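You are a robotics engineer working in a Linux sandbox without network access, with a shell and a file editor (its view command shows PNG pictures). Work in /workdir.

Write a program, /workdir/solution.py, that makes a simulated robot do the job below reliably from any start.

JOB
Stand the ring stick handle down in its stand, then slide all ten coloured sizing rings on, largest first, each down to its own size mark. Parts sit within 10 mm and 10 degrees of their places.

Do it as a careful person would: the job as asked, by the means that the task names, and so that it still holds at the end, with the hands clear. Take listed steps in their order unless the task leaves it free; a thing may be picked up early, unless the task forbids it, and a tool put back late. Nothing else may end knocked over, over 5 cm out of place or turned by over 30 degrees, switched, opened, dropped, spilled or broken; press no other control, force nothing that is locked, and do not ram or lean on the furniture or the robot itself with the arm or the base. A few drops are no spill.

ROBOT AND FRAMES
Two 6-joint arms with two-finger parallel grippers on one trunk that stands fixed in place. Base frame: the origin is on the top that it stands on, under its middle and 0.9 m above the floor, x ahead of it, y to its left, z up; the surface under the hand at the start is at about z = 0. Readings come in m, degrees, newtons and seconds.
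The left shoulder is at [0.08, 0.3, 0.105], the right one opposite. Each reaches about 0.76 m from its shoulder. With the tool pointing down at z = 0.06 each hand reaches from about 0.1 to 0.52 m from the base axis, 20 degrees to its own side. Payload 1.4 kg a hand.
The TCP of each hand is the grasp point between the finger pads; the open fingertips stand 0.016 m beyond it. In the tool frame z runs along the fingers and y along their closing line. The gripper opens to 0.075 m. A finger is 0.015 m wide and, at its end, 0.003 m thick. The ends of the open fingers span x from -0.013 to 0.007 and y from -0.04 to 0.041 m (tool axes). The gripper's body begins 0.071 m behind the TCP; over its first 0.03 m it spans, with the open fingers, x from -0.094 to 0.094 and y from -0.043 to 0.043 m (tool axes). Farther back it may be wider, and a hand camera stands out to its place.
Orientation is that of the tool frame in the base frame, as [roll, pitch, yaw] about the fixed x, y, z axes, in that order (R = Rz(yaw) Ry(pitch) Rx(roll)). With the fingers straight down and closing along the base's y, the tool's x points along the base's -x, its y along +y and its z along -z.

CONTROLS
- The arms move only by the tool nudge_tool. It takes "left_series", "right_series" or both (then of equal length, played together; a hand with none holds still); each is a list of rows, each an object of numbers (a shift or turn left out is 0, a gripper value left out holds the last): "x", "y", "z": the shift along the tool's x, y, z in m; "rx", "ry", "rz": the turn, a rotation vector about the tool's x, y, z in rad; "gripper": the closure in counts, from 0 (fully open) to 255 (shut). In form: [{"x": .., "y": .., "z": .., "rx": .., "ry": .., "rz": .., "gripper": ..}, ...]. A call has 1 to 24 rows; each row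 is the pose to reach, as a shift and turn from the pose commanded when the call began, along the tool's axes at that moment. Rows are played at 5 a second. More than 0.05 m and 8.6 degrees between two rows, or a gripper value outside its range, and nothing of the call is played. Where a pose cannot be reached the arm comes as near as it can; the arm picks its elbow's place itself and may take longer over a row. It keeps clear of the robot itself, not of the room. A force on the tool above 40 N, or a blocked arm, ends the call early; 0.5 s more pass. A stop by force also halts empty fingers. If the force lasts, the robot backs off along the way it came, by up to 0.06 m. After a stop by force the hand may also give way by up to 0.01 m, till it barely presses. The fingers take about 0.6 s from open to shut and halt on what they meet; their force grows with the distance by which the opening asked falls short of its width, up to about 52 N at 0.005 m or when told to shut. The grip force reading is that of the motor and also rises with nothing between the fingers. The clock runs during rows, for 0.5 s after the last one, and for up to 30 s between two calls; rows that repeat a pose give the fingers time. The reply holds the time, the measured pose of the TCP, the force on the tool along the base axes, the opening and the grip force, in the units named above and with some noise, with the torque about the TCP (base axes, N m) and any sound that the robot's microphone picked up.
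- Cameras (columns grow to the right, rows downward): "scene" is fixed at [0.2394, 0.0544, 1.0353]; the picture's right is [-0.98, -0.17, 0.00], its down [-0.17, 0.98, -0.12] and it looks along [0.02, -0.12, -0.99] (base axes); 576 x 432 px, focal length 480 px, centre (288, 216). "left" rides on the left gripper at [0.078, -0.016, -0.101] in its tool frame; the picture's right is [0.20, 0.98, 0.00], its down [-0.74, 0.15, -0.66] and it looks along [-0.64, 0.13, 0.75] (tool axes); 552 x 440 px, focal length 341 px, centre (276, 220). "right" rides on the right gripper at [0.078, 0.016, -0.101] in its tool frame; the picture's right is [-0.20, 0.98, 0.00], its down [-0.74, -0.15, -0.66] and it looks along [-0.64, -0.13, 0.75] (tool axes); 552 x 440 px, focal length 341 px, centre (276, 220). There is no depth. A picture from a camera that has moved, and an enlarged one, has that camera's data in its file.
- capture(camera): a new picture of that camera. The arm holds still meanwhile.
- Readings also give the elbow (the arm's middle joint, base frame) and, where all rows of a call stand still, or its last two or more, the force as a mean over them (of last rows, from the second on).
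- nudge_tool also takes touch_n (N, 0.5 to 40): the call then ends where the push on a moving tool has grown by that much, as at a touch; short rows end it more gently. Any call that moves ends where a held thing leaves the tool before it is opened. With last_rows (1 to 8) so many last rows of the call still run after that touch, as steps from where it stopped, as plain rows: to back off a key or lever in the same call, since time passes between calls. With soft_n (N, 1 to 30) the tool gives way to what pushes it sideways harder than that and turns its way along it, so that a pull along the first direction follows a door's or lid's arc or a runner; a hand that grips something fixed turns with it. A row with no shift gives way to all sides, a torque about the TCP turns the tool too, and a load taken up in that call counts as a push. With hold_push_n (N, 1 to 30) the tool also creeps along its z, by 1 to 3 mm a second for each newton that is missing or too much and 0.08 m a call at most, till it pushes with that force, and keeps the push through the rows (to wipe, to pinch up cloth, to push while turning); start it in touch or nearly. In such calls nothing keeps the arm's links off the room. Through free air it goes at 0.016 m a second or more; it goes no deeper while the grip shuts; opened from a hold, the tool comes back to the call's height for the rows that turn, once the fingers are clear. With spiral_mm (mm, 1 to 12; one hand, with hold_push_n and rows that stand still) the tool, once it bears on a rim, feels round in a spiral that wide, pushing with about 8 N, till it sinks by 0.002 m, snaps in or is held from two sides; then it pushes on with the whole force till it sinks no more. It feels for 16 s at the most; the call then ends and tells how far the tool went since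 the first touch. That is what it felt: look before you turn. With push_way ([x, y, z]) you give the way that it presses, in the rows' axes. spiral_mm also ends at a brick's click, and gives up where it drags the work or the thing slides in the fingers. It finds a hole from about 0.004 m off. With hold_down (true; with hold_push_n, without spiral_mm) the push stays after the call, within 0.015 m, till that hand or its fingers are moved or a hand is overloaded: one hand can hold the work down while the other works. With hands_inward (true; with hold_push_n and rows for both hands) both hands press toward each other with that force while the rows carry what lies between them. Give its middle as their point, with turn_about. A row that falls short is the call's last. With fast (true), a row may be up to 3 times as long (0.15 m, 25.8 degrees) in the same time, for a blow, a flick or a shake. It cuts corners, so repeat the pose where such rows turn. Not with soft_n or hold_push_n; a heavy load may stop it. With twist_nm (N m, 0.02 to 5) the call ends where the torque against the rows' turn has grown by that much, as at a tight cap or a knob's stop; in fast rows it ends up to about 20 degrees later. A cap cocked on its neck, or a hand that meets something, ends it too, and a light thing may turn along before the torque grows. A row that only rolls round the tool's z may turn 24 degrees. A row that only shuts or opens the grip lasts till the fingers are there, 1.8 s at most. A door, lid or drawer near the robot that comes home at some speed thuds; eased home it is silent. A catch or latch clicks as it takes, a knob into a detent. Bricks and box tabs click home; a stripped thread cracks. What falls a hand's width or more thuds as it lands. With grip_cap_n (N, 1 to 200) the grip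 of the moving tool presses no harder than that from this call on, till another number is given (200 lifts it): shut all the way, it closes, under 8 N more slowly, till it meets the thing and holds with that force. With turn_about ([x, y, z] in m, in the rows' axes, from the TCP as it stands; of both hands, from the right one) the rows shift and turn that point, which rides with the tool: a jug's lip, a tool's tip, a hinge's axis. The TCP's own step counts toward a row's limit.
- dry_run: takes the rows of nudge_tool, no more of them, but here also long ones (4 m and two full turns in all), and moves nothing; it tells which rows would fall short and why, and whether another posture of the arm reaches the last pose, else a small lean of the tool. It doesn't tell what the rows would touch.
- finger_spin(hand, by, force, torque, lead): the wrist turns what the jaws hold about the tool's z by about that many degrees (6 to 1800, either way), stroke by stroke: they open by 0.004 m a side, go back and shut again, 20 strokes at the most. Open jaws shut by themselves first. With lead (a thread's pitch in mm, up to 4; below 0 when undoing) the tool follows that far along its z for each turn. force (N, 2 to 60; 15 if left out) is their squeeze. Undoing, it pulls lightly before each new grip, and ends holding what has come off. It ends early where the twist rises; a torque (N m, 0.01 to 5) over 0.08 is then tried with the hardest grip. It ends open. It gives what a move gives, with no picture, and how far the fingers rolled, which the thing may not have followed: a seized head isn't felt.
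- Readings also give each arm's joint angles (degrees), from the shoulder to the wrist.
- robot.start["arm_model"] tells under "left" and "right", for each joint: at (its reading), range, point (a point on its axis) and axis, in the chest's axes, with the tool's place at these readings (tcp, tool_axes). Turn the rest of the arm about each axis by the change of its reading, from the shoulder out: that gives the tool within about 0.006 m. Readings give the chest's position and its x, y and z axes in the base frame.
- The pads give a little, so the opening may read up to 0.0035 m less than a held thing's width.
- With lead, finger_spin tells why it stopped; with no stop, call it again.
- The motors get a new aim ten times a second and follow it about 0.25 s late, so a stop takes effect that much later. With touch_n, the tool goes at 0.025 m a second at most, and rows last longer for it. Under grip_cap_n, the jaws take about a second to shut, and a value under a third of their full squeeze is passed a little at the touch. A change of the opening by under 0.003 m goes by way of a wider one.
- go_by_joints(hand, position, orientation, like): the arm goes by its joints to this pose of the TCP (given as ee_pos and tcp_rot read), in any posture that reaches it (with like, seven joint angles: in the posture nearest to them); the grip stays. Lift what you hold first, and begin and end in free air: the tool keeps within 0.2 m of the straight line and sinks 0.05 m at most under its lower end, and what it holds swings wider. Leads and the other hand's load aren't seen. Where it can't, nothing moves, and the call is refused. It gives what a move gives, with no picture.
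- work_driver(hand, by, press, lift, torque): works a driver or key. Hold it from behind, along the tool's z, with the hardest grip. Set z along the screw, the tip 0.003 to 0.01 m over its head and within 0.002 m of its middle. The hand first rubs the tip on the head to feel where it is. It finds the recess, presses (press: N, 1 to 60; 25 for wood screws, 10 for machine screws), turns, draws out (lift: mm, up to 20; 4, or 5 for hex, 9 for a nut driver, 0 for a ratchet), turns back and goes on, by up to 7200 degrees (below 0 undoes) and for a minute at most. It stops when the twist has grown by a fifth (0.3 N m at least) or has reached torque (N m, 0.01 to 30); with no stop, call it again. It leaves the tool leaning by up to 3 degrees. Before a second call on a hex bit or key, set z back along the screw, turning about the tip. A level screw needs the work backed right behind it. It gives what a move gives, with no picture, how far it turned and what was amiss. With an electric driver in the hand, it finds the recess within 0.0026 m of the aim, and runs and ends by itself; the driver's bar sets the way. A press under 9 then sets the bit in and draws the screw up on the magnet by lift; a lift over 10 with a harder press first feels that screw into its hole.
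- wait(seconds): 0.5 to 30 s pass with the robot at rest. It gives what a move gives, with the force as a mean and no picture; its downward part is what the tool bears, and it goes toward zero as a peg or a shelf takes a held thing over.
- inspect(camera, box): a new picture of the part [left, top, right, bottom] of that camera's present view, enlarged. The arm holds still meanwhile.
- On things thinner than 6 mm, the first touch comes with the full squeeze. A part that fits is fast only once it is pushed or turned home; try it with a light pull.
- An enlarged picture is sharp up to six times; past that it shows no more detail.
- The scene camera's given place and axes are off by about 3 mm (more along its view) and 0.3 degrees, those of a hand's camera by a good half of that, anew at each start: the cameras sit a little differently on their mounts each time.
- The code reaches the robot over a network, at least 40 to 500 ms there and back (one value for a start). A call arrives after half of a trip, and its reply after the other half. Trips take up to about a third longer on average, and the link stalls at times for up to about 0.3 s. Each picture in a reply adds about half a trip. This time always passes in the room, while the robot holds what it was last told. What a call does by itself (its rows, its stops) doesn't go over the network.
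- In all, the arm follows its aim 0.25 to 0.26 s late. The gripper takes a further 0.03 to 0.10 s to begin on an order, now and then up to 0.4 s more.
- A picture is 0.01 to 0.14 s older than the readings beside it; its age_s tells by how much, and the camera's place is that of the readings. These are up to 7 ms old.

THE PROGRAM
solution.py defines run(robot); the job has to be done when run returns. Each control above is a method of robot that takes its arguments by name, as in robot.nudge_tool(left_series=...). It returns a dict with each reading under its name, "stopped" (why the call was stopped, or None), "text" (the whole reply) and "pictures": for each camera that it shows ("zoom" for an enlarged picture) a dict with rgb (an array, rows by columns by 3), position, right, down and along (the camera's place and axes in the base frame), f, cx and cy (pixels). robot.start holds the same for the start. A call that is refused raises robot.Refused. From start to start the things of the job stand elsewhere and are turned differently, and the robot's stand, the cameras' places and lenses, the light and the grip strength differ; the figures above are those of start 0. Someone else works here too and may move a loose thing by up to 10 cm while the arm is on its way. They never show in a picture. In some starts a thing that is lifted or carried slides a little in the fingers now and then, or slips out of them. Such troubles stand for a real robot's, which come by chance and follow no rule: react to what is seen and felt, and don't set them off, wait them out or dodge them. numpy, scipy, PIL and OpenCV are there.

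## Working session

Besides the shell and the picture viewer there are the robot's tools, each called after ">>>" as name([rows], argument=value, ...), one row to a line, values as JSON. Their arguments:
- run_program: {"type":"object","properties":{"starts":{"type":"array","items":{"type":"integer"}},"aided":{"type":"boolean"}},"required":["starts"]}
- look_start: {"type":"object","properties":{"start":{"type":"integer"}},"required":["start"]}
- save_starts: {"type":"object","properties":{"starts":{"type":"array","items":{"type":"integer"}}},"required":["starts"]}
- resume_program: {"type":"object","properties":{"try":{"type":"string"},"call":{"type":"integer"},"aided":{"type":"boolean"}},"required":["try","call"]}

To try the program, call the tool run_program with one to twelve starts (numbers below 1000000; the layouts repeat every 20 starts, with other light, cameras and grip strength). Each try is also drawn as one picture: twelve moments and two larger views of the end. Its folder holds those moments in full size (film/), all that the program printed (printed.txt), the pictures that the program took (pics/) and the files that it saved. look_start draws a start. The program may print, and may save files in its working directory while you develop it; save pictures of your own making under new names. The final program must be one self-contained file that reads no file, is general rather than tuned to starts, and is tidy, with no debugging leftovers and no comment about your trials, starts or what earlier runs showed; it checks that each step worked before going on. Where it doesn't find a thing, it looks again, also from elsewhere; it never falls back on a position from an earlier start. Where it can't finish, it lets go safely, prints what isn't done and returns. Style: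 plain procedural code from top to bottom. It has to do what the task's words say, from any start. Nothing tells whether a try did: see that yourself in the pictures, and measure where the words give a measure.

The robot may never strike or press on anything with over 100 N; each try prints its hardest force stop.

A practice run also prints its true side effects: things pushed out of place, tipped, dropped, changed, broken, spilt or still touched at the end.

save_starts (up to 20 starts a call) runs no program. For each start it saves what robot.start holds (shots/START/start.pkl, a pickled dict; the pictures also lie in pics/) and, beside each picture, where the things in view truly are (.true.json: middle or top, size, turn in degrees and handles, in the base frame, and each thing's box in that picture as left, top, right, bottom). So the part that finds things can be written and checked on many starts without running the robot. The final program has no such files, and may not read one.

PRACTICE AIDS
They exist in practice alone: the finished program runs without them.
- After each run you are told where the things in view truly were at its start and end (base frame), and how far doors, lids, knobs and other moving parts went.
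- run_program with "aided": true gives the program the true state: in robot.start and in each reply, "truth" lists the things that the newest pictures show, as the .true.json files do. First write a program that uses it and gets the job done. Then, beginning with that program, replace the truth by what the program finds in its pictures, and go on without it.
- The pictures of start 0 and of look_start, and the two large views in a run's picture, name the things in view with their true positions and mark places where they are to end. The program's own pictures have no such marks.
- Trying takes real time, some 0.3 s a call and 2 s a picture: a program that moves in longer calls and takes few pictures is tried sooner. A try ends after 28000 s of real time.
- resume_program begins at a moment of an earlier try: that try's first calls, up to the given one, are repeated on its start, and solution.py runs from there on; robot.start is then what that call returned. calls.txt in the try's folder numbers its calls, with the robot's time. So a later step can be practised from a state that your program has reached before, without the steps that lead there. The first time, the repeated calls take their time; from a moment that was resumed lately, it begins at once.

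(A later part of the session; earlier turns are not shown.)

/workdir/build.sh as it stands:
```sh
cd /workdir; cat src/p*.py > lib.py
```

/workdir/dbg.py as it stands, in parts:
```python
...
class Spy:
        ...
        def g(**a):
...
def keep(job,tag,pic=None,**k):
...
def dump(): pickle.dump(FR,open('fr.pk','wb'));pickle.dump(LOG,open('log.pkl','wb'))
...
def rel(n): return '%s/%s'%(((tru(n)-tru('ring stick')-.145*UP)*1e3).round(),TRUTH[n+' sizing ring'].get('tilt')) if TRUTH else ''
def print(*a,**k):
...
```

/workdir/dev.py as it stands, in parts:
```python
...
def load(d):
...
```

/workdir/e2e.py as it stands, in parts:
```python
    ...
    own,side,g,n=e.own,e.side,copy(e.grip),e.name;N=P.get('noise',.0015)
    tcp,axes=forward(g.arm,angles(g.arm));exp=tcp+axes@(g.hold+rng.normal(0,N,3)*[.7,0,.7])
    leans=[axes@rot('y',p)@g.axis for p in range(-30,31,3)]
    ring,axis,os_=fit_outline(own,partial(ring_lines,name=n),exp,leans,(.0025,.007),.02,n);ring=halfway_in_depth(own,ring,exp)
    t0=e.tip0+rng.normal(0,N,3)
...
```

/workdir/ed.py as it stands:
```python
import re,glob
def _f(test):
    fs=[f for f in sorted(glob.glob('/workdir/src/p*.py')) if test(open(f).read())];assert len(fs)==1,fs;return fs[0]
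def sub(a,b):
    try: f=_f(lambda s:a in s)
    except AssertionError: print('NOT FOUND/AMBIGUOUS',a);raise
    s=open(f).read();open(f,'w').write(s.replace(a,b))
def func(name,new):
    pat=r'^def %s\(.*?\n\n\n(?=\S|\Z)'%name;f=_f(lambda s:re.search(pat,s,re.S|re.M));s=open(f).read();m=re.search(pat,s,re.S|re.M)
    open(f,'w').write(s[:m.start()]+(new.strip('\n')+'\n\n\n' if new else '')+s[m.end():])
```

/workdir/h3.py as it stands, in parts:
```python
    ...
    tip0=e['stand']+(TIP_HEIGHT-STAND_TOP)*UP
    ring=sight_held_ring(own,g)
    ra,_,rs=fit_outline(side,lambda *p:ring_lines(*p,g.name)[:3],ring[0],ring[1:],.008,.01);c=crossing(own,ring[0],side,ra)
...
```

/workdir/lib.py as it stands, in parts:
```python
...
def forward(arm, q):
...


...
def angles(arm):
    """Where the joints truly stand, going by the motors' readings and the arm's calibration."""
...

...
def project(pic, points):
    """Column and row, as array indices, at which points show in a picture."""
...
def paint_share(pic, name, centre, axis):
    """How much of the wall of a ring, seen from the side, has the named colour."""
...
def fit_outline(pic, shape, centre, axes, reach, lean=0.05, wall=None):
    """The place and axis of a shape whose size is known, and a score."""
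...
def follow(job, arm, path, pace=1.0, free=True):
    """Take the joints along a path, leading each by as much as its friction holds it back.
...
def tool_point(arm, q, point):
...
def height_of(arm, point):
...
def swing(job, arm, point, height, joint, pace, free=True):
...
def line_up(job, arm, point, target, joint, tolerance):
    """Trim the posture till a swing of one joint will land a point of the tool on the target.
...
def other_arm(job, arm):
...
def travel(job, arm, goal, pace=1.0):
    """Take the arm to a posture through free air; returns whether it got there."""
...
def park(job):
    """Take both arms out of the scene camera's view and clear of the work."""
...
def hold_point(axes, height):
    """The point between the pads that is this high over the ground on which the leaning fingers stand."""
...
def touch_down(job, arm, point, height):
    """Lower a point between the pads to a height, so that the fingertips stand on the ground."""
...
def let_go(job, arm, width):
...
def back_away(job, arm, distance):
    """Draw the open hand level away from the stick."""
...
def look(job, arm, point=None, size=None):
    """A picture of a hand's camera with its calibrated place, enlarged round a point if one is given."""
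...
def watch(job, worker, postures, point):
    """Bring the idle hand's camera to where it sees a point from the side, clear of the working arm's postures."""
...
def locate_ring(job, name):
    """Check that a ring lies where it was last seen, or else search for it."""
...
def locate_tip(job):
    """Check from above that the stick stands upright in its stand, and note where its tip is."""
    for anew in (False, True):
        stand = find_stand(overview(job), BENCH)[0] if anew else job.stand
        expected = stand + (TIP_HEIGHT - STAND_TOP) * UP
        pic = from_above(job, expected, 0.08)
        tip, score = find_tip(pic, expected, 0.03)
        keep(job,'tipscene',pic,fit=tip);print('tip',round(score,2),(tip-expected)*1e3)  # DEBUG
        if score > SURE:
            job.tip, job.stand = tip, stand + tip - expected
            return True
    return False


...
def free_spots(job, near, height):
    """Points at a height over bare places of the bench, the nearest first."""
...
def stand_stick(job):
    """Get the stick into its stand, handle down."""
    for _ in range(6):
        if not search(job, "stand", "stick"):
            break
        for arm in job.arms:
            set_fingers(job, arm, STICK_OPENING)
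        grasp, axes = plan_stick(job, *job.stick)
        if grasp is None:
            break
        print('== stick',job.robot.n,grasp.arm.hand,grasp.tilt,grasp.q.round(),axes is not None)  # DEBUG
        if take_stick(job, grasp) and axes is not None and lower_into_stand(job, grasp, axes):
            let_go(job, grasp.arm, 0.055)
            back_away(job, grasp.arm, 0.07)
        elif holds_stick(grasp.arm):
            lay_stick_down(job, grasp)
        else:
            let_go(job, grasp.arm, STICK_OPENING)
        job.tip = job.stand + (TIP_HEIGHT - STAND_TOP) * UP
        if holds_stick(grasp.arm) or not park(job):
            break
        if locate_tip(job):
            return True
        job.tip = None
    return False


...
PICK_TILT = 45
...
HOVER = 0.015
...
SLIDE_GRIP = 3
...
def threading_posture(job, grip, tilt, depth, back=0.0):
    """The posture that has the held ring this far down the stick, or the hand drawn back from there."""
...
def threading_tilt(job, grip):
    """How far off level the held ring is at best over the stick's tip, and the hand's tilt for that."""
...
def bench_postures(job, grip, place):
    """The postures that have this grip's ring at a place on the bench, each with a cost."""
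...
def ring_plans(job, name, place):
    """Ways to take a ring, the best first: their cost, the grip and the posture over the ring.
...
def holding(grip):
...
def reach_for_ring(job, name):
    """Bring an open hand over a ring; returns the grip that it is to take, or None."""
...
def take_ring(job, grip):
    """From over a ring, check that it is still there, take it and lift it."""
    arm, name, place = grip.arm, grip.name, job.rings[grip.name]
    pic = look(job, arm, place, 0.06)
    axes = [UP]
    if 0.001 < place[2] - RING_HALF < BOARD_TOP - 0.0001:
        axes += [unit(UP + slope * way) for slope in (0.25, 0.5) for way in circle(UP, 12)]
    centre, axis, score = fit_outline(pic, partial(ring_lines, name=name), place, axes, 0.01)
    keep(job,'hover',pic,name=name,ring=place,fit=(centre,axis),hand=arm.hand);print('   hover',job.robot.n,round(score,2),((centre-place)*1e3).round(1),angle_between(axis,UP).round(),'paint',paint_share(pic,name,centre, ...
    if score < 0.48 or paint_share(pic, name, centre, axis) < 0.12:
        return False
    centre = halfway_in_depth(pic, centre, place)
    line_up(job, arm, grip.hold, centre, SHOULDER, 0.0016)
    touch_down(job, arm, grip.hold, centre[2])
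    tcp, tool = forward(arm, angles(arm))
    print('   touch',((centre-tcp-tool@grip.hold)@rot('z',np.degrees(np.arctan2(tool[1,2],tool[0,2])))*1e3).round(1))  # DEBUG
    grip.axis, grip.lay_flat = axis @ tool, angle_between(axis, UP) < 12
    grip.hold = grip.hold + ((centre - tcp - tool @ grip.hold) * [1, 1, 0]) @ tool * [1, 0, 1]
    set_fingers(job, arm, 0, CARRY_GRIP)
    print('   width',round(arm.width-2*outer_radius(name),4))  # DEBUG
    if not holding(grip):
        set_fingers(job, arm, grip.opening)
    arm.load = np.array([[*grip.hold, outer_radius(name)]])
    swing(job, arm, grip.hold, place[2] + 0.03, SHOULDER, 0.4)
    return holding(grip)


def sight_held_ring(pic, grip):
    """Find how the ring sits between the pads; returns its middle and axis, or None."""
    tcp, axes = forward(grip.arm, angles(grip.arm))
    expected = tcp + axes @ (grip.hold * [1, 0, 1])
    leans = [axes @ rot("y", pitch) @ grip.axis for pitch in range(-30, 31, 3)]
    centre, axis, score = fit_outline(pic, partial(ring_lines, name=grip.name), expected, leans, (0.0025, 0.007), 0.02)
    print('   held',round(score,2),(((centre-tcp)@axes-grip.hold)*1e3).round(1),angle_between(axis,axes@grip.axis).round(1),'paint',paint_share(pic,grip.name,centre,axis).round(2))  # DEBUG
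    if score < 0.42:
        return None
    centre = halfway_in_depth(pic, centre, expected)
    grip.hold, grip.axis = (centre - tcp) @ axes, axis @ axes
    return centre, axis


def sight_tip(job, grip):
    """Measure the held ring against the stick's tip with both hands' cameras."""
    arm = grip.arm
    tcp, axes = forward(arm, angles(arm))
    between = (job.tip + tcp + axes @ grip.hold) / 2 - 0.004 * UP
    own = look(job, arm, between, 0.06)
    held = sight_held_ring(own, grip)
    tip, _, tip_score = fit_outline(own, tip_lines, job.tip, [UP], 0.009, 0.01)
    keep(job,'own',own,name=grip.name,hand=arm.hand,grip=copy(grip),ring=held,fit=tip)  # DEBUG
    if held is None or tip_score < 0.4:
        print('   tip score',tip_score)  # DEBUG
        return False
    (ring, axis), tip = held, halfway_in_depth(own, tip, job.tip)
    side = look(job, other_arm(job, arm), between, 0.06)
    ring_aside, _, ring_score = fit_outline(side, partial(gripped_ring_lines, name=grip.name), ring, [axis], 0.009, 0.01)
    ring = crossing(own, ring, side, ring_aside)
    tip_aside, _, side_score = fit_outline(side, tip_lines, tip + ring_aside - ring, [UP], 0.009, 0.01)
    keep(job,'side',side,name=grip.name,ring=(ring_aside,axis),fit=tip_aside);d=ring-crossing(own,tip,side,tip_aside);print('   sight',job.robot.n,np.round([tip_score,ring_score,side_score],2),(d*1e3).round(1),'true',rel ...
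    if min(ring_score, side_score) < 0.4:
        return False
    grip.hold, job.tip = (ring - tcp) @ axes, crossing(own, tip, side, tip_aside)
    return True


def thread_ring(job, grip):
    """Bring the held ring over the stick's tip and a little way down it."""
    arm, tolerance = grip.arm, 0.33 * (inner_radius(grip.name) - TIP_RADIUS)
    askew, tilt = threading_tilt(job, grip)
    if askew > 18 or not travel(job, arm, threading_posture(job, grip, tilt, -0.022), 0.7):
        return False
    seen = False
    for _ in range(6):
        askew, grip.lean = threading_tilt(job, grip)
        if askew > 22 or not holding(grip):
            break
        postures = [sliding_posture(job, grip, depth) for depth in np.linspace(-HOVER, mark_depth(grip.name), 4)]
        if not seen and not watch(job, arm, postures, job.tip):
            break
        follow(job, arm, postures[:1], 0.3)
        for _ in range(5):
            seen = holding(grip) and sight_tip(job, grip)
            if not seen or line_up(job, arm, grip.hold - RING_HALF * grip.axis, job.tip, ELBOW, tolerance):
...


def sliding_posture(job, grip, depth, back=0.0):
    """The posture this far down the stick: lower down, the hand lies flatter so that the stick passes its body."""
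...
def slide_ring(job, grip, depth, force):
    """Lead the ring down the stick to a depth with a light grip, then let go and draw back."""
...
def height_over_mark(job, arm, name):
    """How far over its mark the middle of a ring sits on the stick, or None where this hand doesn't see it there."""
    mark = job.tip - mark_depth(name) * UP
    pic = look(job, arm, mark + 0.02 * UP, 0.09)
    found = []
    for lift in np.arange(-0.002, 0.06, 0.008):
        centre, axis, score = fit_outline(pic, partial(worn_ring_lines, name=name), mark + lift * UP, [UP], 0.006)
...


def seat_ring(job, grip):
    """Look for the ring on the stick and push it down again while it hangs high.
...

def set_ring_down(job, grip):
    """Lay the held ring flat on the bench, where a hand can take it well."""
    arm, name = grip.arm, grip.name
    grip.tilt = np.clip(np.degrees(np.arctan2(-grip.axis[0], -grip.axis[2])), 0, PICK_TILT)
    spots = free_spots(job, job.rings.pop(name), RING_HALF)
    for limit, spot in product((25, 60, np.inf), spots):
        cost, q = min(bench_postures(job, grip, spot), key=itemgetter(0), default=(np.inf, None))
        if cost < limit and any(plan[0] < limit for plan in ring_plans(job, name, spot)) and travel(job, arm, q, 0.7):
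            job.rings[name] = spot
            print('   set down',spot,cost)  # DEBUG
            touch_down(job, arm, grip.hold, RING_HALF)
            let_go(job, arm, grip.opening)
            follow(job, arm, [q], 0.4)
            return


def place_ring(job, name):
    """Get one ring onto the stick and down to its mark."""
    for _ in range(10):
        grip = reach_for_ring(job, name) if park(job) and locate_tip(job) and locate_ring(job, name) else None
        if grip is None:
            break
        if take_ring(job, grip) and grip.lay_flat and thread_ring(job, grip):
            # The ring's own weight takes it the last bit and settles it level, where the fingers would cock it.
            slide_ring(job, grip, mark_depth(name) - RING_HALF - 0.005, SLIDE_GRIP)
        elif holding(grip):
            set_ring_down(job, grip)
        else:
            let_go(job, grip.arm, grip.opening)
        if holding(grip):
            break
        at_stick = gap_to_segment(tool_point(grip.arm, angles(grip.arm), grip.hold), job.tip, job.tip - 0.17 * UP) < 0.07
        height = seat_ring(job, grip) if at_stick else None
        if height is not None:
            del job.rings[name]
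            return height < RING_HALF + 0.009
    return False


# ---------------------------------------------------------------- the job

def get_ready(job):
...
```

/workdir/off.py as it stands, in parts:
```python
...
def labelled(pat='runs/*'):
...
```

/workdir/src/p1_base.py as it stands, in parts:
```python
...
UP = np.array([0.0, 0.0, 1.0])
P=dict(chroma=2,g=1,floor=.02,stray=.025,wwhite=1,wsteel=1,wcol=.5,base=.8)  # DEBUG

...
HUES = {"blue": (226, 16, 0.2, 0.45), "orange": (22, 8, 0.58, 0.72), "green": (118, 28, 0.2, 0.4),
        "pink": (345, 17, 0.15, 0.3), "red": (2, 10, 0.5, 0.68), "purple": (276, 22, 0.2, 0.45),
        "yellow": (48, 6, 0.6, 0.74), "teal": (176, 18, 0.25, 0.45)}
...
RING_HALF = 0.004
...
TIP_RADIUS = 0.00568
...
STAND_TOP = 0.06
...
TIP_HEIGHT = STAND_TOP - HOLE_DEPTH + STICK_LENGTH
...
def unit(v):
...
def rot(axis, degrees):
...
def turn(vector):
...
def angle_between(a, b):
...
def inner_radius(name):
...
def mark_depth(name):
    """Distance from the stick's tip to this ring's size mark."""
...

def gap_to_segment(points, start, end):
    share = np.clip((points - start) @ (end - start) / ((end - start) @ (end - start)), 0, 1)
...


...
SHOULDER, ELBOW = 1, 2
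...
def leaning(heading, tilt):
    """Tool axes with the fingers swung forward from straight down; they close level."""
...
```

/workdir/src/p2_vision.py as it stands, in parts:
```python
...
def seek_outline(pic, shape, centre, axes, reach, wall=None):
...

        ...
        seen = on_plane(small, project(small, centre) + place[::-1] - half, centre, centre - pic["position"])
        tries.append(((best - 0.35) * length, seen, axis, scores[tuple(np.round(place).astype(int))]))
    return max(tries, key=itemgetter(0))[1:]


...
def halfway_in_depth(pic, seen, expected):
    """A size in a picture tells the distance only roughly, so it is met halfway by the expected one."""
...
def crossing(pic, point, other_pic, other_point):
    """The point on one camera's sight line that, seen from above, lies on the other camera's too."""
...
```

View /workdir/pics/m.png

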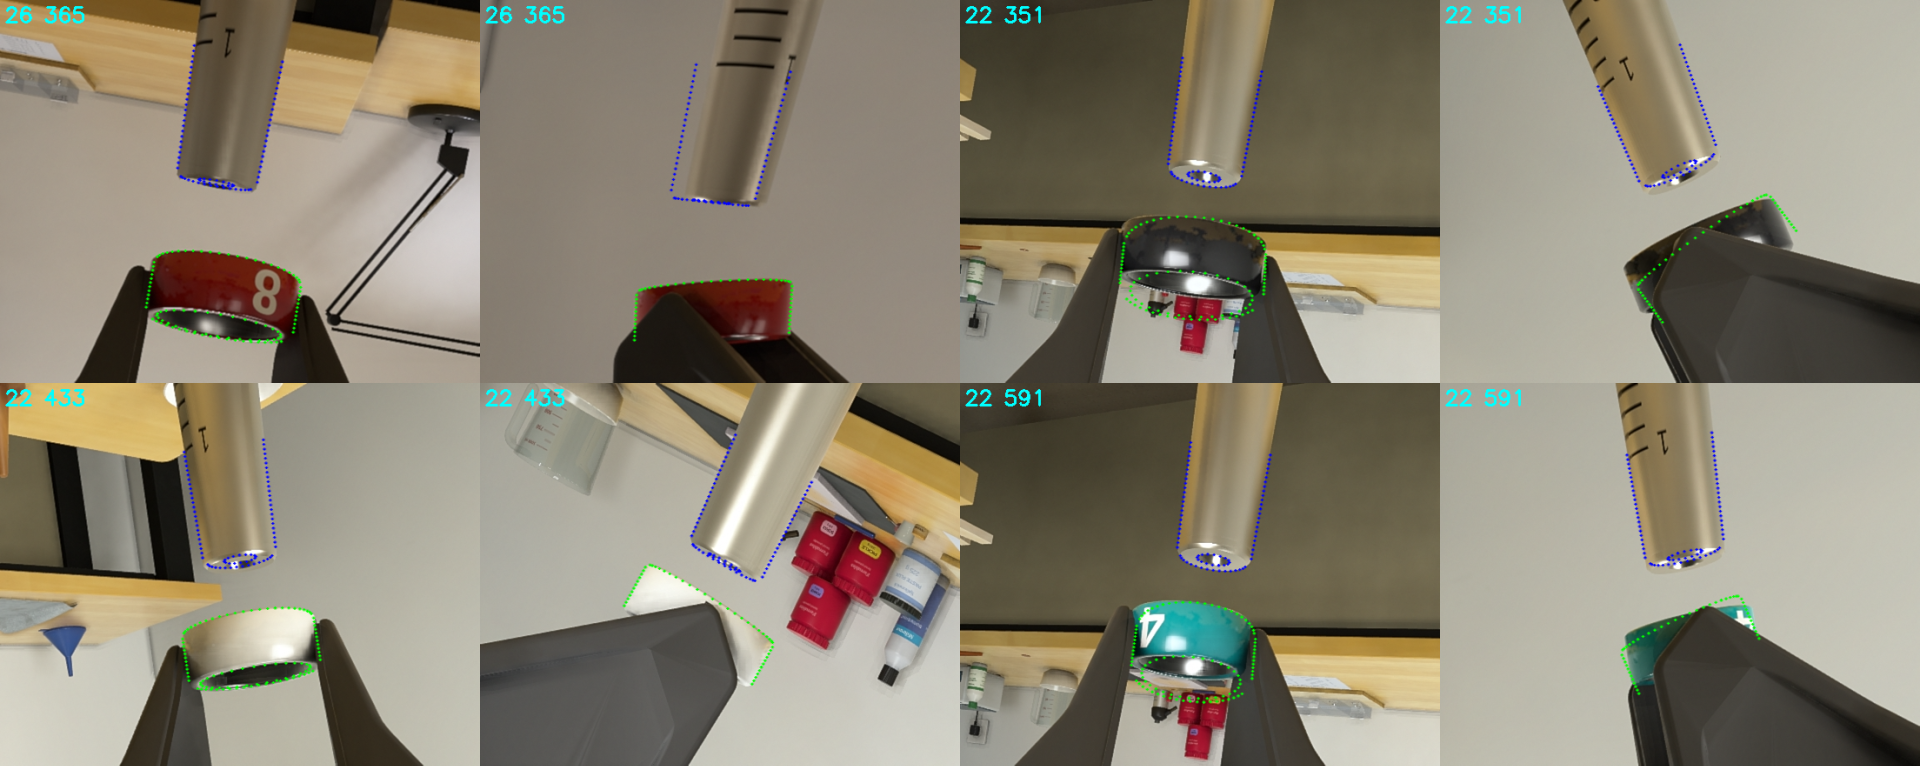

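```bash
cd /workdir && python3 - <<'E'
from ed import *
sub("        tries.append(((best - 0.35) * length, seen,","        best -= P['turn'] * angle_between(axis, np.mean(axes, 0))\n        tries.append(((best - 0.35) * length ** P['len'], seen,")
sub("base=.8)","base=.8,turn=.002,len=1)")
s=open('e2e.py').read()
s=s.replace("    leans=[axes@rot('y',p)@g.axis for p in range(-30,31,3)]\n","    g.axis=rot('y',rng.normal(0,4))@leaning(0,g.tilt)[2];leans=[turn(np.radians(r)*unit(exp-own['position']))@axes@rot('y',p)@g.axis for p in range(-25,26,5) for r in P.get('rolls',(-4,0,4))]\n")
s=s.replace("g.hold+rng","hold_point(leaning(0,g.tilt),RING_HALF)+rng")
open('e2e.py','w').write(s)
E
sh build.sh;export OMP_NUM_THREADS=1; time (python3 e2e.py "chroma=2,len=0" "chroma=2,rolls=[0]" > l1.txt 2>&1 & python3 e2e.py chroma=3,len=0,floor=.03 chroma=2 > l2.txt 2>&1; wait); cat l1.txt l2.txt
```

```text
## chroma=2,len=0 211 bad 15 sd [0.616 0.713 1.318 1.493 0.061 0.083 0.114 0.066 2.479] p1 [0.542 0.583 0.413 0.575]
26/215 orange [-0.3 -0.5 -3.1  2.6] [0.67 0.83 0.43 0.55] -9
26/254 green [ 0.5 -0.6 -3.3  2.8] [0.74 0.8  0.91 0.65] 0
26/258 green [ 1.1  2.3 -3.3  2.1] [0.67 0.84 0.57 0.64] -9
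26/453 purple [ 0.5  0.  -2.2 -1.1] [0.44 0.76 0.43 0.69] -10
t3/375 black [ 3.2  3.8 -1.8  3.5] [0.6  0.65 0.47 0.67] 10
22/347 black [ 0.2 -0.6 -2.7  5.2] [0.56 0.85 0.54 0.65] 12
22/423 white [-1.9 -3.5  7.5 -3.6] [0.46 0.73 0.39 0.65] 12
22/433 white [ 0.7 -0.6  3.2 -3.4] [0.69 0.7  0.75 0.65] 0
22/496 yellow [ 0.4  0.6  1.1 -2.7] [0.55 0.75 0.49 0.74] -6
22/505 yellow [ 0.8  0.8  6.3 -7.3] [0.54 0.6  0.52 0.74] -4
## chroma=2,rolls=[0] 211 bad 11 sd [0.489 0.584 1.284 1.411 0.064 0.083 0.099 0.066 1.892] p1 [0.519 0.583 0.492 0.575]
26/254 green [ 0.5 -0.6 -3.3  2.8] [0.74 0.8  0.91 0.65] 0
26/453 purple [ 0.2  1.   4.9 -4.5] [0.33 0.76 0.5  0.69] 9
22/351 black [0.2 0.2 0.3 0.7] [0.52 0.86 0.5  0.65] 8
22/423 white [-1.9 -3.5  7.5 -3.6] [0.46 0.73 0.39 0.65] 12
22/433 white [ 0.7 -0.6  3.2 -3.4] [0.69 0.7  0.75 0.65] 0
22/496 yellow [ 0.4  0.6  1.1 -2.7] [0.55 0.75 0.49 0.74] -6
22/505 yellow [ 0.8  0.8  6.3 -7.3] [0.54 0.6  0.52 0.74] -4
22/509 yellow [ 0.6  1.1  4.2 -2.8] [0.67 0.58 0.58 0.73] 0
22/587 teal [-0.  -0.6  0.3  0.1] [0.59 0.87 0.69 0.71] 7
22/591 teal [ 0.2  1.   1.2 -0.4] [0.6  0.87 0.49 0.71] 11
## chroma=3,len=0,floor=.03 211 bad 13 sd [0.566 0.653 1.193 1.407 0.06  0.084 0.116 0.066 2.541] p1 [0.536 0.568 0.401 0.561]
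26/215 orange [-0.4 -0.4 -3.1  2.6] [0.65 0.8  0.52 0.56] -9
26/258 green [ 1.1  2.3 -3.3  2.1] [0.66 0.81 0.54 0.61] -9
26/453 purple [ 0.5  0.  -2.2 -1. ] [0.43 0.75 0.4  0.65] -10
22/343 black [ 0.2 -0.9 -2.5  4.5] [0.63 0.85 0.45 0.63] 9
22/347 black [ 0.3 -0.5 -2.7  5.4] [0.6  0.84 0.5  0.64] 12
22/423 white [-1.9 -3.5  7.5 -3.6] [0.45 0.72 0.36 0.65] 12
22/433 white [ 0.6 -0.5  3.2 -3.4] [0.65 0.68 0.72 0.64] 0
22/496 yellow [ 0.5  0.5  1.1 -3.1] [0.58 0.73 0.42 0.7 ] -6
22/505 yellow [ 0.5  1.   5.9 -7. ] [0.6  0.58 0.52 0.71] -6
22/516 yellow [ 0.3  1.2  1.7 -3. ] [0.6  0.87 0.46 0.66] -18
## chroma=2 211 bad 11 sd [0.513 0.589 1.262 1.369 0.062 0.083 0.097 0.066 1.927] p1 [0.525 0.583 0.497 0.575]
26/254 green [ 0.5 -0.6 -3.3  2.8] [0.74 0.8  0.91 0.65] 0
26/453 purple [ 0.5  0.  -2.2 -1.1] [0.44 0.76 0.43 0.69] -10
t3/477 white [-0.4 -0.7  4.  -1.4] [0.53 0.59 0.49 0.67] 12
22/423 white [-1.9 -3.5  7.5 -3.6] [0.46 0.73 0.39 0.65] 12
22/433 white [ 0.7 -0.6  3.2 -3.4] [0.69 0.7  0.75 0.65] 0
22/505 yellow [ 0.8  0.8  6.3 -7.3] [0.54 0.6  0.52 0.74] -4
22/509 yellow [ 0.6  1.1  4.2 -2.8] [0.67 0.58 0.58 0.73] 0
22/587 teal [-0.  -0.6  0.3  0.1] [0.59 0.87 0.69 0.71] 7
22/591 teal [0.4 1.  0.6 0.8] [0.61 0.87 0.56 0.71] 6
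t3/394 white [-0.5 -0.2  3.5 -3.6] [0.67 0.64 0.86 0.72] 0
real	4m46.466s
user	8m48.699s
sys	0m5.913s
```

View /workdir/pics/m.png

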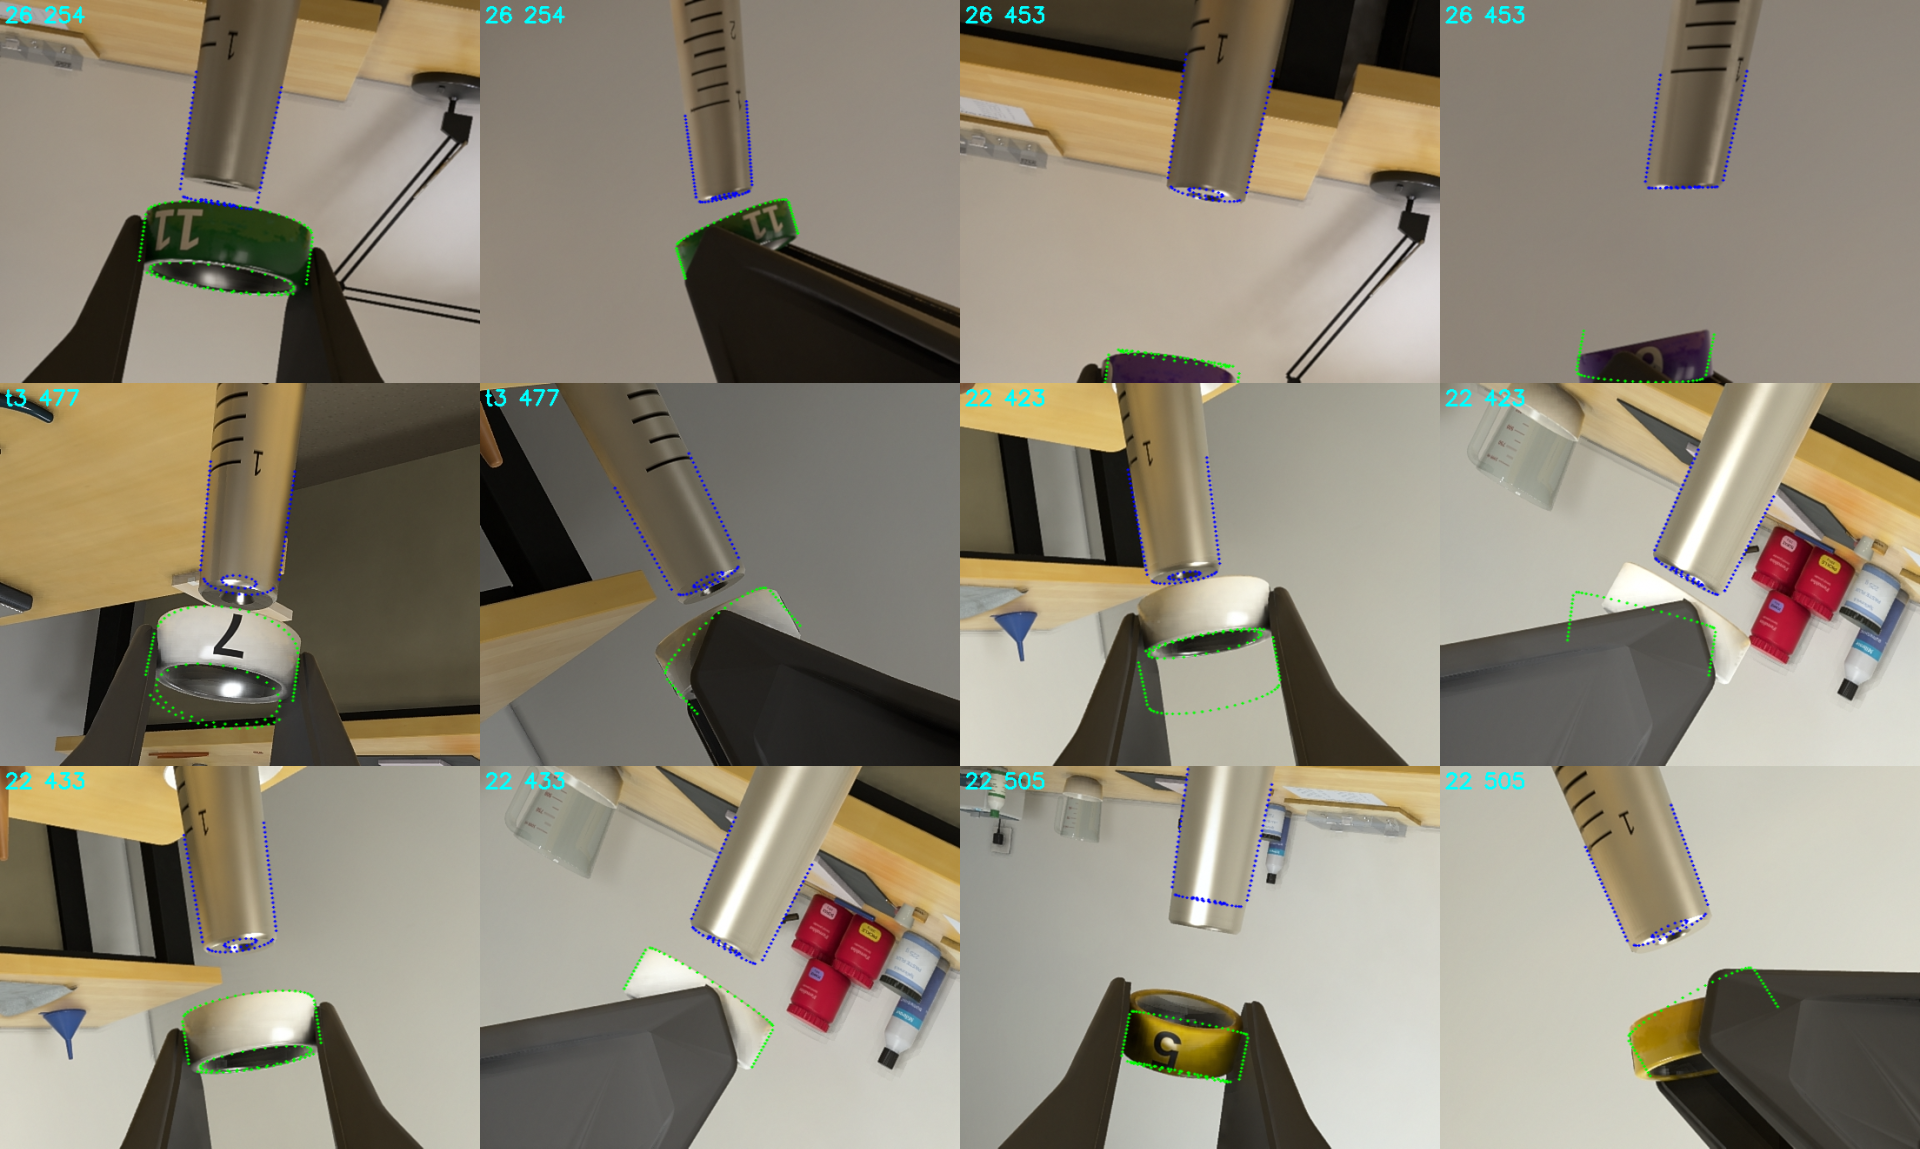

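```bash
cd /workdir && cat > e3.py <<'E'
from off import *
import lib,sys
lib.print=lambda *a,**k:None
E=[e for e in labelled() if not(e.name=='yellow' and e.d[-2:]=='22')][int(sys.argv[1])::2]
rng=np.random.default_rng(0);out=[]
for e in E:
    own,g,n=e.own,copy(e.grip),e.name
    tcp,axes=forward(g.arm,angles(g.arm));exp=tcp+axes@(hold_point(leaning(0,g.tilt),RING_HALF)+rng.normal(0,.001,3)*[1,0,1]);g.axis=leaning(0,g.tilt)[2]
    R=[]
    for mid in (-24,-12,0,12,24):
        c,a,s=fit_outline(own,partial(ring_lines,name=n),exp,[axes@rot('y',mid+p)@g.axis for p in(-4,0,4)],(.003,.007),.04,n)
        R.append([s,paint_share(own,n,c,a),np.linalg.norm(project(own,c)-project(own,e.ring))/7.5,angle_between(a,e.axis),angle_between(a,axes@g.axis),np.linalg.norm(project(own,c)-project(own,exp))/7.5,(c-exp)@own['along']*1e3])
    out.append((e.d[-2:],e.n,n,np.array(R)))
pickle.dump(out,open('e3_%s.pk'%sys.argv[1],'wb'))
E
export OMP_NUM_THREADS=1; (python3 e3.py 0 & python3 e3.py 1; wait); cat > e3b.py <<'E'
from off import *
D=sum((pickle.load(open('e3_%d.pk'%i,'rb')) for i in(0,1)),[])
B=np.array([R[np.argmax(R[:,0]+.5*R[:,1]-.002*R[:,4])] for *_,R in D]);print(np.percentile(B,[0,1,5,50,95,99,100],axis=0))
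for d,n,name,R in D:
    m=R[:,0]+.5*R[:,1]-.002*R[:,4];good=(R[:,2]<1)&(R[:,3]<5)
    mg=m[good].max(initial=0)-m[~good].max(initial=0)
    if mg<.05: print(d,n,name,round(mg,2));print(R)
E
python3 e3b.py
```

```text
[[ 0.441  0.178  0.001  0.011  0.082  0.118 -6.275]
 [ 0.556  0.58   0.002  0.02   0.169  0.146 -5.492]
 [ 0.603  0.667  0.005  0.028  0.292  0.36  -2.304]
 [ 0.71   0.846  0.084  0.323  0.919  2.04   0.416]
 [ 0.776  0.935  0.801  2.176  1.946  3.775  3.56 ]
 [ 0.795  0.953  1.494  9.518  2.716  4.923  4.422]
 [ 0.827  0.981  3.95  32.958  3.014  7.112  7.063]]
26 405 white -0.13
[[ 0.468  0.969  0.169  0.794 26.231  4.098 -0.061]
 [ 0.433  0.959  3.58  11.662 14.554  6.512 -3.344]
 [ 0.738  0.58   3.95  27.18   1.153  0.125  0.244]
 [ 0.569  0.554  3.672 36.825 10.787  3.634 -2.277]
 [ 0.475  0.88  11.984 46.9   20.831  7.95   6.248]]
22 351 black -0.94
[[ 0.5    0.899  2.643 20.163 17.1    0.818  1.306]
 [ 0.481  0.887  2.865 15.247 12.187  0.614  0.482]
 [ 0.524  0.838  1.499  2.036  1.22   2.469 -3.937]
 [ 0.492  0.76   1.364 11.754 14.814  2.189 -6.333]
 [ 0.569  0.74   1.192 20.597 23.671  3.294 -1.153]]
22 591 teal -1.11
[[ 0.579  0.811  1.163 10.856 18.224  2.432  4.041]
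 [ 0.598  0.801  1.409 10.285 17.81   2.641  0.414]
 [ 0.725  0.768  0.953  5.905  1.749  0.742  3.354]
 [ 0.594  0.794  2.51  18.525 10.934  1.115  5.914]
 [ 0.622  0.753  2.996 21.584 14.154  1.57   4.129]]
34 378 red 0.04
[[ 0.353  0.916  2.317 19.541 18.944  2.608  2.424]
 [ 0.59   0.899  0.144  2.402  1.838  0.594  2.297]
 [ 0.667  0.887  0.018  0.168  0.951  0.508  1.509]
 [ 0.655  0.873  1.644  9.656 10.221  1.531  1.741]
 [ 0.538  0.824  3.497 20.214 20.985  3.292 -1.004]]
t7 465 green 0.02
[[ 0.428  0.852  3.211 20.116 19.791  1.423 -1.063]
 [ 0.47   0.823  2.205 11.714 11.363  1.187 -3.76 ]
 [ 0.656  0.806  0.007  0.027  0.337  2.118  0.514]
 [ 0.628  0.857  1.981  9.817 10.154  4.053  2.789]
 [ 0.534  0.77   4.59  25.189 25.517  6.631 -1.303]]
t7 788 teal 0.04
[[ 0.505  0.924  2.162 19.266 18.369  1.095 -0.126]
 [ 0.521  0.913  1.712 13.375 12.473  1.583 -0.253]
 [ 0.654  0.904  0.169  1.653  0.302  2.996  0.098]
 [ 0.64   0.897  1.231  8.492  9.317  4.26   1.262]
 [ 0.577  0.761  0.906 21.073 21.888  3.916 -3.221]]
t7 803 teal 0.04
[[ 0.463  0.889  1.938 14.446 13.99   0.69  -2.042]
 [ 0.518  0.891  1.679 11.923 11.454  0.463 -2.461]
 [ 0.644  0.907  0.219  1.375  1.699  1.18   1.832]
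 [ 0.619  0.904  1.594  9.11   9.567  2.32   2.702]
 [ 0.623  0.691  1.176 23.478 23.932  1.876 -1.024]]
42 599 teal 0.03
[[ 0.5    0.819  2.201 18.706 18.437  1.337  0.698]
 [ 0.521  0.81   1.498 10.87  10.578  1.962 -2.54 ]
 [ 0.7    0.799  0.056  0.725  0.849  3.438  1.133]
 [ 0.69   0.797  1.118  9.854 10.075  4.504  1.919]
 [ 0.526  0.647  0.76  20.341 20.585  4.12  -3.529]]
54 308 pink -1.18
[[ 0.366  0.971  2.077 29.696 22.732  2.833  2.041]
 [ 0.47   0.937  0.407 14.954  7.975  4.424 -4.307]
 [ 0.709  0.935  0.846  7.289  0.469  5.656 -0.759]
 [ 0.59   0.927  2.168  1.362  7.269  6.98  -0.14 ]
 [ 0.542  0.59   2.097 19.332 26.132  6.908 -0.951]]
54 399 white -0.08
[[ 0.405  0.877  3.584 24.109 14.31   1.804 -1.066]
 [ 0.457  0.881  2.834 18.649  8.837  2.593 -0.859]
 [ 0.688  0.914  1.335  9.441  0.816  3.95   1.763]
 [ 0.633  0.893  0.036  0.121  9.801  5.271 -0.242]
 [ 0.501  0.932  8.679  9.525 19.355  3.486  7.248]]
26 410 white -1.03
[[ 0.421  0.841  1.815  5.355 27.648  4.244  0.432]
 [ 0.4    0.814  2.66  23.507  9.971  5.523 -3.568]
 [ 0.743  0.586  3.145 32.958  1.018  0.118  1.125]
 [ 0.584  0.545  3.879 42.686 10.825  3.628 -1.606]
 [ 0.459  0.872 11.199 52.714 20.794  8.033  6.233]]
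26 453 purple 0.05
[[ 0.287  0.     7.88  28.536 28.023  6.616  0.701]
 [ 0.405  0.181  1.483  7.919  7.4    0.826  1.574]
 [ 0.441  0.178  0.178  0.662  1.147  1.583  7.063]
 [ 0.417  0.15   1.816 15.707 16.224  3.174  1.4  ]
 [ 0.419  0.023  1.475 25.401 25.917  1.915 -7.539]]
22 347 black -0.07
[[ 0.409  0.889  2.407 17.317 22.94   1.2    0.599]
 [ 0.498  0.861  0.812  4.876 10.5    0.812 -0.086]
 [ 0.563  0.837  1.122  6.833  1.221  2.414 -0.358]
 [ 0.551  0.8    2.638 17.28  11.692  4.093 -1.902]
 [ 0.502  0.768  1.967 28.355 22.722  3.381 -3.397]]
22 460 purple 0.04
[[ 0.532  0.96   2.573 21.683 20.519  1.215  3.047]
 [ 0.588  0.919  1.453 10.581  9.395  2.087 -1.601]
 [ 0.645  0.921  0.02   0.093  1.255  3.52  -0.559]
 [ 0.621  0.915  1.476  8.375  9.544  4.899  4.004]
 [ 0.551  0.664  0.795 21.164 22.338  4.321 -2.711]]
34 339 black 0.02
[[ 0.353  1.     3.526 24.708 24.272  2.505 -1.129]
 [ 0.564  0.982  0.488  2.013  1.46   1.015  0.535]
 [ 0.603  0.981  0.372  0.958  0.728  1.185  0.86 ]
 [ 0.608  0.973  1.722 10.209 10.663  2.724  0.899]
 [ 0.586  0.958  3.679 20.816 21.219  4.697  0.897]]
t7 800 teal 0.04
[[ 0.49   0.874  2.135 16.295 15.866  1.435 -1.897]
 [ 0.68   0.886  1.079  1.12   1.46   2.861 -2.488]
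 [ 0.7    0.917  0.345  1.836  1.772  2.921  3.067]
 [ 0.63   0.87   1.581  8.837  9.308  4.233 -2.413]
 [ 0.62   0.689  1.182 22.842 23.335  3.656 -3.283]]
42 414 black 0.04
[[ 0.403  0.858  3.077 24.487 26.905  1.651  2.729]
 [ 0.435  0.812  1.287 10.39  12.764  3.155 -2.184]
 [ 0.589  0.815  0.112  1.025  3.014  4.3   -1.386]
 [ 0.597  0.78   0.52  19.705 17.285  3.887 -0.334]
 [ 0.593  0.75   0.895 29.671 27.25   5.284 -3.584]]
42 511 purple 0.04
[[ 0.499  0.954  2.423 19.35  18.542  0.804 -0.261]
 [ 0.582  0.927  0.99   5.843  5.027  1.941 -3.003]
 [ 0.655  0.924  0.271  0.62   1.381  2.854 -1.285]
 [ 0.636  0.913  1.237  8.355  9.2    4.11   1.744]
 [ 0.61   0.691  0.837 20.594 21.415  3.58  -3.608]]
54 300 pink -0.41
[[ 0.325  0.962  3.486 32.565 25.748  2.921  0.168]
 [ 0.636  0.936  0.692  9.347  2.528  7.001  2.771]
 [ 0.725  0.944  0.73   7.568  0.938  7.112 -0.588]
 [ 0.468  0.68   0.334  2.113  8.897  6.053 -1.422]
 [ 0.438  0.524  1.218 18.821 25.608  7.502  3.828]]
54 405 white -0.01
[[ 0.356  0.86   4.301 35.255 25.392  1.15  -0.511]
 [ 0.458  0.872  2.565 17.829  7.961  2.611 -0.472]
 [ 0.644  0.913  1.228  9.52   0.792  3.793  1.854]
 [ 0.657  0.901  0.033  0.049  9.878  5.007  0.243]
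 [ 0.455  0.929  8.446  8.043 17.85   3.427  5.875]]
```

```bash
cd /workdir && python3 - <<'E'
from ed import *
sub("        best -= P['turn'] * angle_between(axis, np.mean(axes, 0))\n        tries.append(((best - 0.35) * length ** P['len'], seen,","        tries.append(((best - 0.35) * length, seen,")
func('sight_held_ring','''
def sight_held_ring(pic, grip):
    """Find how the ring sits between the pads, which is mostly as it was taken; returns its middle, axis and a score."""
    tcp, axes = forward(grip.arm, angles(grip.arm))
    expected, fits = tcp + axes @ (grip.hold * [1, 0, 1]), []
    for turned in (0, -12, 12, -24, 24):
        leans = [axes @ rot("y", turned + pitch) @ grip.axis for pitch in (-4, 0, 4)]
        centre, axis, score = fit_outline(pic, partial(ring_lines, name=grip.name), expected, leans, (0.003, 0.007),
                                          0.04, grip.name)
        merit = score + 0.5 * paint_share(pic, grip.name, centre, axis) + 0.08 * (turned == 0)
        fits.append((merit, halfway_in_depth(pic, centre, expected), axis, score))
        if fits[0][3] > 0.62:
            break
    _,centre,axis,score=max(fits, key=itemgetter(0));print('   held',round(score,2),(((centre-tcp)@axes-grip.hold)*1e3).round(1),angle_between(axis,axes@grip.axis).round(1),'paint',paint_share(pic,grip.name,centre,axis).round(2))  # DEBUG
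    return max(fits, key=itemgetter(0))[1:]
''')
func('sight_tip','''
def sight_tip(job, grip):
    """Measure the held ring against the stick's tip with both hands' cameras; returns whether all is seen and agrees."""
    arm, name, expected = grip.arm, grip.name, tip_over(job.stand)
    tcp, axes = forward(arm, angles(arm))
    between = (expected + tcp + axes @ grip.hold) / 2 - 0.004 * UP
    own, side = (look(job, each, between, 0.06) for each in (arm, other_arm(job, arm)))
    ring, axis, ring_score = sight_held_ring(own, grip)
    tip, _, tip_score = fit_outline(own, tip_lines, expected, [UP], 0.011, 0.01, "steel")
    tip_aside, _, tip_aside_score = fit_outline(side, tip_lines, expected, [UP], 0.011, 0.01, "steel")
    tip, tip_aside = crossing(own, tip, side, tip_aside), crossing(side, tip_aside, own, tip)
    ring_aside, _, ring_aside_score = fit_outline(side, partial(gripped_ring_lines, name=name), ring + tip_aside - tip,
                                                  [axis], 0.009, 0.01, name if name in HUES else None)
    ring, ring_aside = crossing(own, ring, side, ring_aside), crossing(side, ring_aside, own, ring)
    discord = (tip_aside - ring_aside) - (tip - ring)
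    keep(job,'own',own,name=grip.name,hand=arm.hand,grip=copy(grip),ring=(ring,axis),fit=tip);keep(job,'side',side,name=grip.name,ring=(ring_aside,axis),fit=tip_aside);print('   sight',job.robot.n,np.round([ring_score,tip_score,ring_aside_score,tip_aside_score],2),((ring-tip-discord/2)*1e3).round(1),'true',rel(grip.name),'tip',((tip-expected)*1e3).round(1),'discord',round(discord[2]*1e3,1))  # DEBUG
    if min(ring_score, tip_score, ring_aside_score, tip_aside_score) < 0.46 or np.linalg.norm(discord) > 0.007:
        return False
    grip.hold, grip.axis, job.tip = (ring - tcp) @ axes, axis @ axes, tip + discord / 2
    return True
''')
func('thread_ring','''
def aim_ring(job, grip):
    """Line the held ring up with the tip; returns whether a last look finds it so."""
    play = inner_radius(grip.name) - TIP_RADIUS
    for share in (0.33, 0.33, 0.4, 0.5, 0.65):
        if not (holding(grip) and sight_tip(job, grip)):
            break
        if line_up(job, grip.arm, grip.hold - RING_HALF * grip.axis, job.tip, ELBOW, share * play):
            return True
    return False


def thread_ring(job, grip):
    """Bring the held ring over the stick's tip and a little way down it."""
    arm = grip.arm
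    askew, tilt = threading_tilt(job, grip)
    approaches = [threading_posture(job, grip, tilt, -0.024, back) for back in (0.04, 0.02, 0)]
    if askew > 18 or not any(holding(grip) and travel(job, arm, q, 0.7) for q in approaches):
        return False
    aimed = False
    for _ in range(8):
        askew, grip.lean = threading_tilt(job, grip)
        if askew > 22 or not holding(grip):
            break
        postures = [sliding_posture(job, grip, depth) for depth in np.linspace(-HOVER, mark_depth(grip.name), 4)]
        if not aimed and not watch(job, arm, postures, job.tip):
            break
        follow(job, arm, [sliding_posture(job, grip, -0.022), postures[0]], 0.3)
        aimed = aim_ring(job, grip)
        if aimed:
            swing(job, arm, grip.hold, job.tip[2] - 0.01, ELBOW, 0.08, free=False)
            print('   on',((tool_point(arm,angles(arm),grip.hold)-job.tip)*1e3).round(1))  # DEBUG
            if height_of(arm, grip.hold) < job.tip[2] - 0.003:
                return holding(grip)
        swing(job, arm, grip.hold, job.tip[2] + 0.022, ELBOW, 0.2, free=False)
    back_away(job, arm, 0.05)
    return False
''')
sub("    play = inner_radius(grip.name) - TIP_RADIUS\n","    leeway = inner_radius(grip.name) - TIP_RADIUS\n")
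sub("share * play","share * leeway")
func('set_ring_down','''
def set_ring_down(job, grip):
    """Lay the held ring flat on the bench, where a hand can take it well; returns whether it got there."""
    arm, name = grip.arm, grip.name
    grip.tilt = np.clip(np.degrees(np.arctan2(-grip.axis[0], -grip.axis[2])), 0, PICK_TILT)
    for limit, spot in product((25, 60, np.inf), free_spots(job, job.rings.pop(name), RING_HALF)):
        if not holding(grip):
            break
        cost, q = min(bench_postures(job, grip, spot), key=itemgetter(0), default=(np.inf, None))
        if cost < limit and any(plan[0] < limit for plan in ring_plans(job, name, spot)) and travel(job, arm, q, 0.7):
            job.rings[name] = spot
            print('   set down',spot,cost)  # DEBUG
            touch_down(job, arm, grip.hold, RING_HALF)
            let_go(job, arm, grip.opening)
            follow(job, arm, [q], 0.4)
            return True
    return False
''')
func('place_ring','''
def place_ring(job, name):
    """Get one ring onto the stick and down to its mark."""
    for _ in range(10):
        grip = reach_for_ring(job, name) if park(job) and locate_tip(job) and locate_ring(job, name) else None
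        if grip is None:
            break
        if not take_ring(job, grip):
            let_go(job, grip.arm, grip.opening)
            continue
        if grip.lay_flat and thread_ring(job, grip):
            # The ring's own weight takes it the last bit and settles it level, where the fingers would cock it.
            slide_ring(job, grip, mark_depth(name) - RING_HALF - 0.005, SLIDE_GRIP)
        elif set_ring_down(job, grip):
            continue
        elif holding(grip):
            break
        else:
            let_go(job, grip.arm, 0.05)
        height = seat_ring(job, grip)
        if height is not None:
            job.rings.pop(name, None)
            return height < RING_HALF + 0.009
    return False
''')
sub('''def gap_to_segment(''','''def tip_over(stand):
    return stand + (TIP_HEIGHT - STAND_TOP) * UP


def gap_to_segment(''')
sub("expected = stand + (TIP_HEIGHT - STAND_TOP) * UP","expected = tip_over(stand)")
sub("job.tip = job.stand + (TIP_HEIGHT - STAND_TOP) * UP","job.tip = tip_over(job.stand)")
sub('''    mark = job.tip - mark_depth(name) * UP
''','''    mark = job.tip - mark_depth(name) * UP
    if np.linalg.norm(forward(arm, angles(arm))[0] - mark) > 0.12:
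        return None
''')
sub("    grip.axis, grip.lay_flat = axis @ tool, angle_between(axis, UP) < 12\n","    grip.lay_flat = angle_between(axis, UP) < 12\n    grip.axis = (UP if grip.lay_flat else axis) @ tool\n")
E
grep -n "paint_share\|fit_outline" src/p[56]*.py | grep -v DEBUG | cut -c1-170; cat h3.py | head -40
```

```text
src/p5_stick.py:60:    seen, _, score = fit_outline(pic, partial(handle_lines, side=arm.side), end, [axis], 0.008, 0.01)
src/p5_stick.py:86:    fits = [fit_outline(pic, partial(handle_lines, side=arm.side), end + slid * way, leans, reach, 0.02)
src/p5_stick.py:91:    hole, _, hole_score = fit_outline(bright, partial(mouth_lines, side=arm.side), grasp.hole, [UP], reach, 0.01)
src/p6_rings.py:89:    centre, axis, score = fit_outline(pic, partial(ring_lines, name=name), place, axes, 0.01)
src/p6_rings.py:91:    if score < 0.48 or paint_share(pic, name, centre, axis) < 0.12:
src/p6_rings.py:116:        centre, axis, score = fit_outline(pic, partial(ring_lines, name=grip.name), expected, leans, (0.003, 0.007),
src/p6_rings.py:118:        merit = score + 0.5 * paint_share(pic, grip.name, centre, axis) + 0.08 * (turned == 0)
src/p6_rings.py:133:    tip, _, tip_score = fit_outline(own, tip_lines, expected, [UP], 0.011, 0.01, "steel")
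src/p6_rings.py:134:    tip_aside, _, tip_aside_score = fit_outline(side, tip_lines, expected, [UP], 0.011, 0.01, "steel")
src/p6_rings.py:136:    ring_aside, _, ring_aside_score = fit_outline(side, partial(gripped_ring_lines, name=name), ring + tip_aside - tip,
src/p6_rings.py:211:        centre, axis, score = fit_outline(pic, partial(worn_ring_lines, name=name), mark + lift * UP, [UP], 0.006)
src/p6_rings.py:212:        paint = paint_share(pic, name, centre, axis)
from off import *
import lib,sys
lib.print=lambda *a,**k:None
def mk(near,nr,nd,holen=32,L=.018,far=.0051):
    def f(pic,tip,axis):
        depths=np.array([.001,L])
        l=[*flanks(pic,tip-depths[:,None]*axis,stick_radius(depths),48),arc(pic,tip,axis,far,95,265,32),arc(pic,tip,axis,.0025,0,349,holen)]
        return l+[arc(pic,tip-nd*axis,axis,nr,-70,70,24)]*near
    return f
V={'base':mk(0,0,0),'n51':mk(1,.0051,0),'n54':mk(1,.0054,.0003),'n56':mk(1,.0056,.0006),'n54s':mk(1,.0054,.0003,L=.012),'n54f':mk(1,.0054,.0003,far=.0048)}
R={k:[] for k in V}
for d in sys.argv[1:]:
  E=list(entries(d,'own','side'))
  for e,o in zip(E,E[1:]):
    if e['tag']!='own' or o['tag']!='side': continue
    own,side=e['pic'],o['pic'];g=copy(e['grip']);g.arm=[a for a in e['arms'] if a.hand==e['hand']][0]
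    ax=leaning(0,g.tilt);g.hold=hold_point(ax,RING_HALF);g.axis=ax[2]
    tip0=e['stand']+(TIP_HEIGHT-STAND_TOP)*UP
    ring=sight_held_ring(own,g)
    ra,_,rs=fit_outline(side,lambda *p:ring_lines(*p,g.name)[:3],ring[0],ring[1:],.008,.01);c=crossing(own,ring[0],side,ra)
    T=o['truth'];tr=C(T[e['name']+' sizing ring'])-C(T['ring stick'])-.145*UP
    for k,f in V.items():
        tip,_,ts=fit_outline(own,f,tip0,[UP],.009,.01)
        ta,_,ss=fit_outline(side,f,on_plane(own,project(own,tip),(tip+tip0)/2,own['along'])+ra-c,[UP],.009,.01)
        R[k].append([*(c-crossing(own,tip,side,ta)-tr)*1e3,ts,ss])
for k,r in R.items(): r=np.array(r);print(k,r.mean(0),r.std(0)[:3],abs(r).max(0)[:3],r.min(0)[3:])
```

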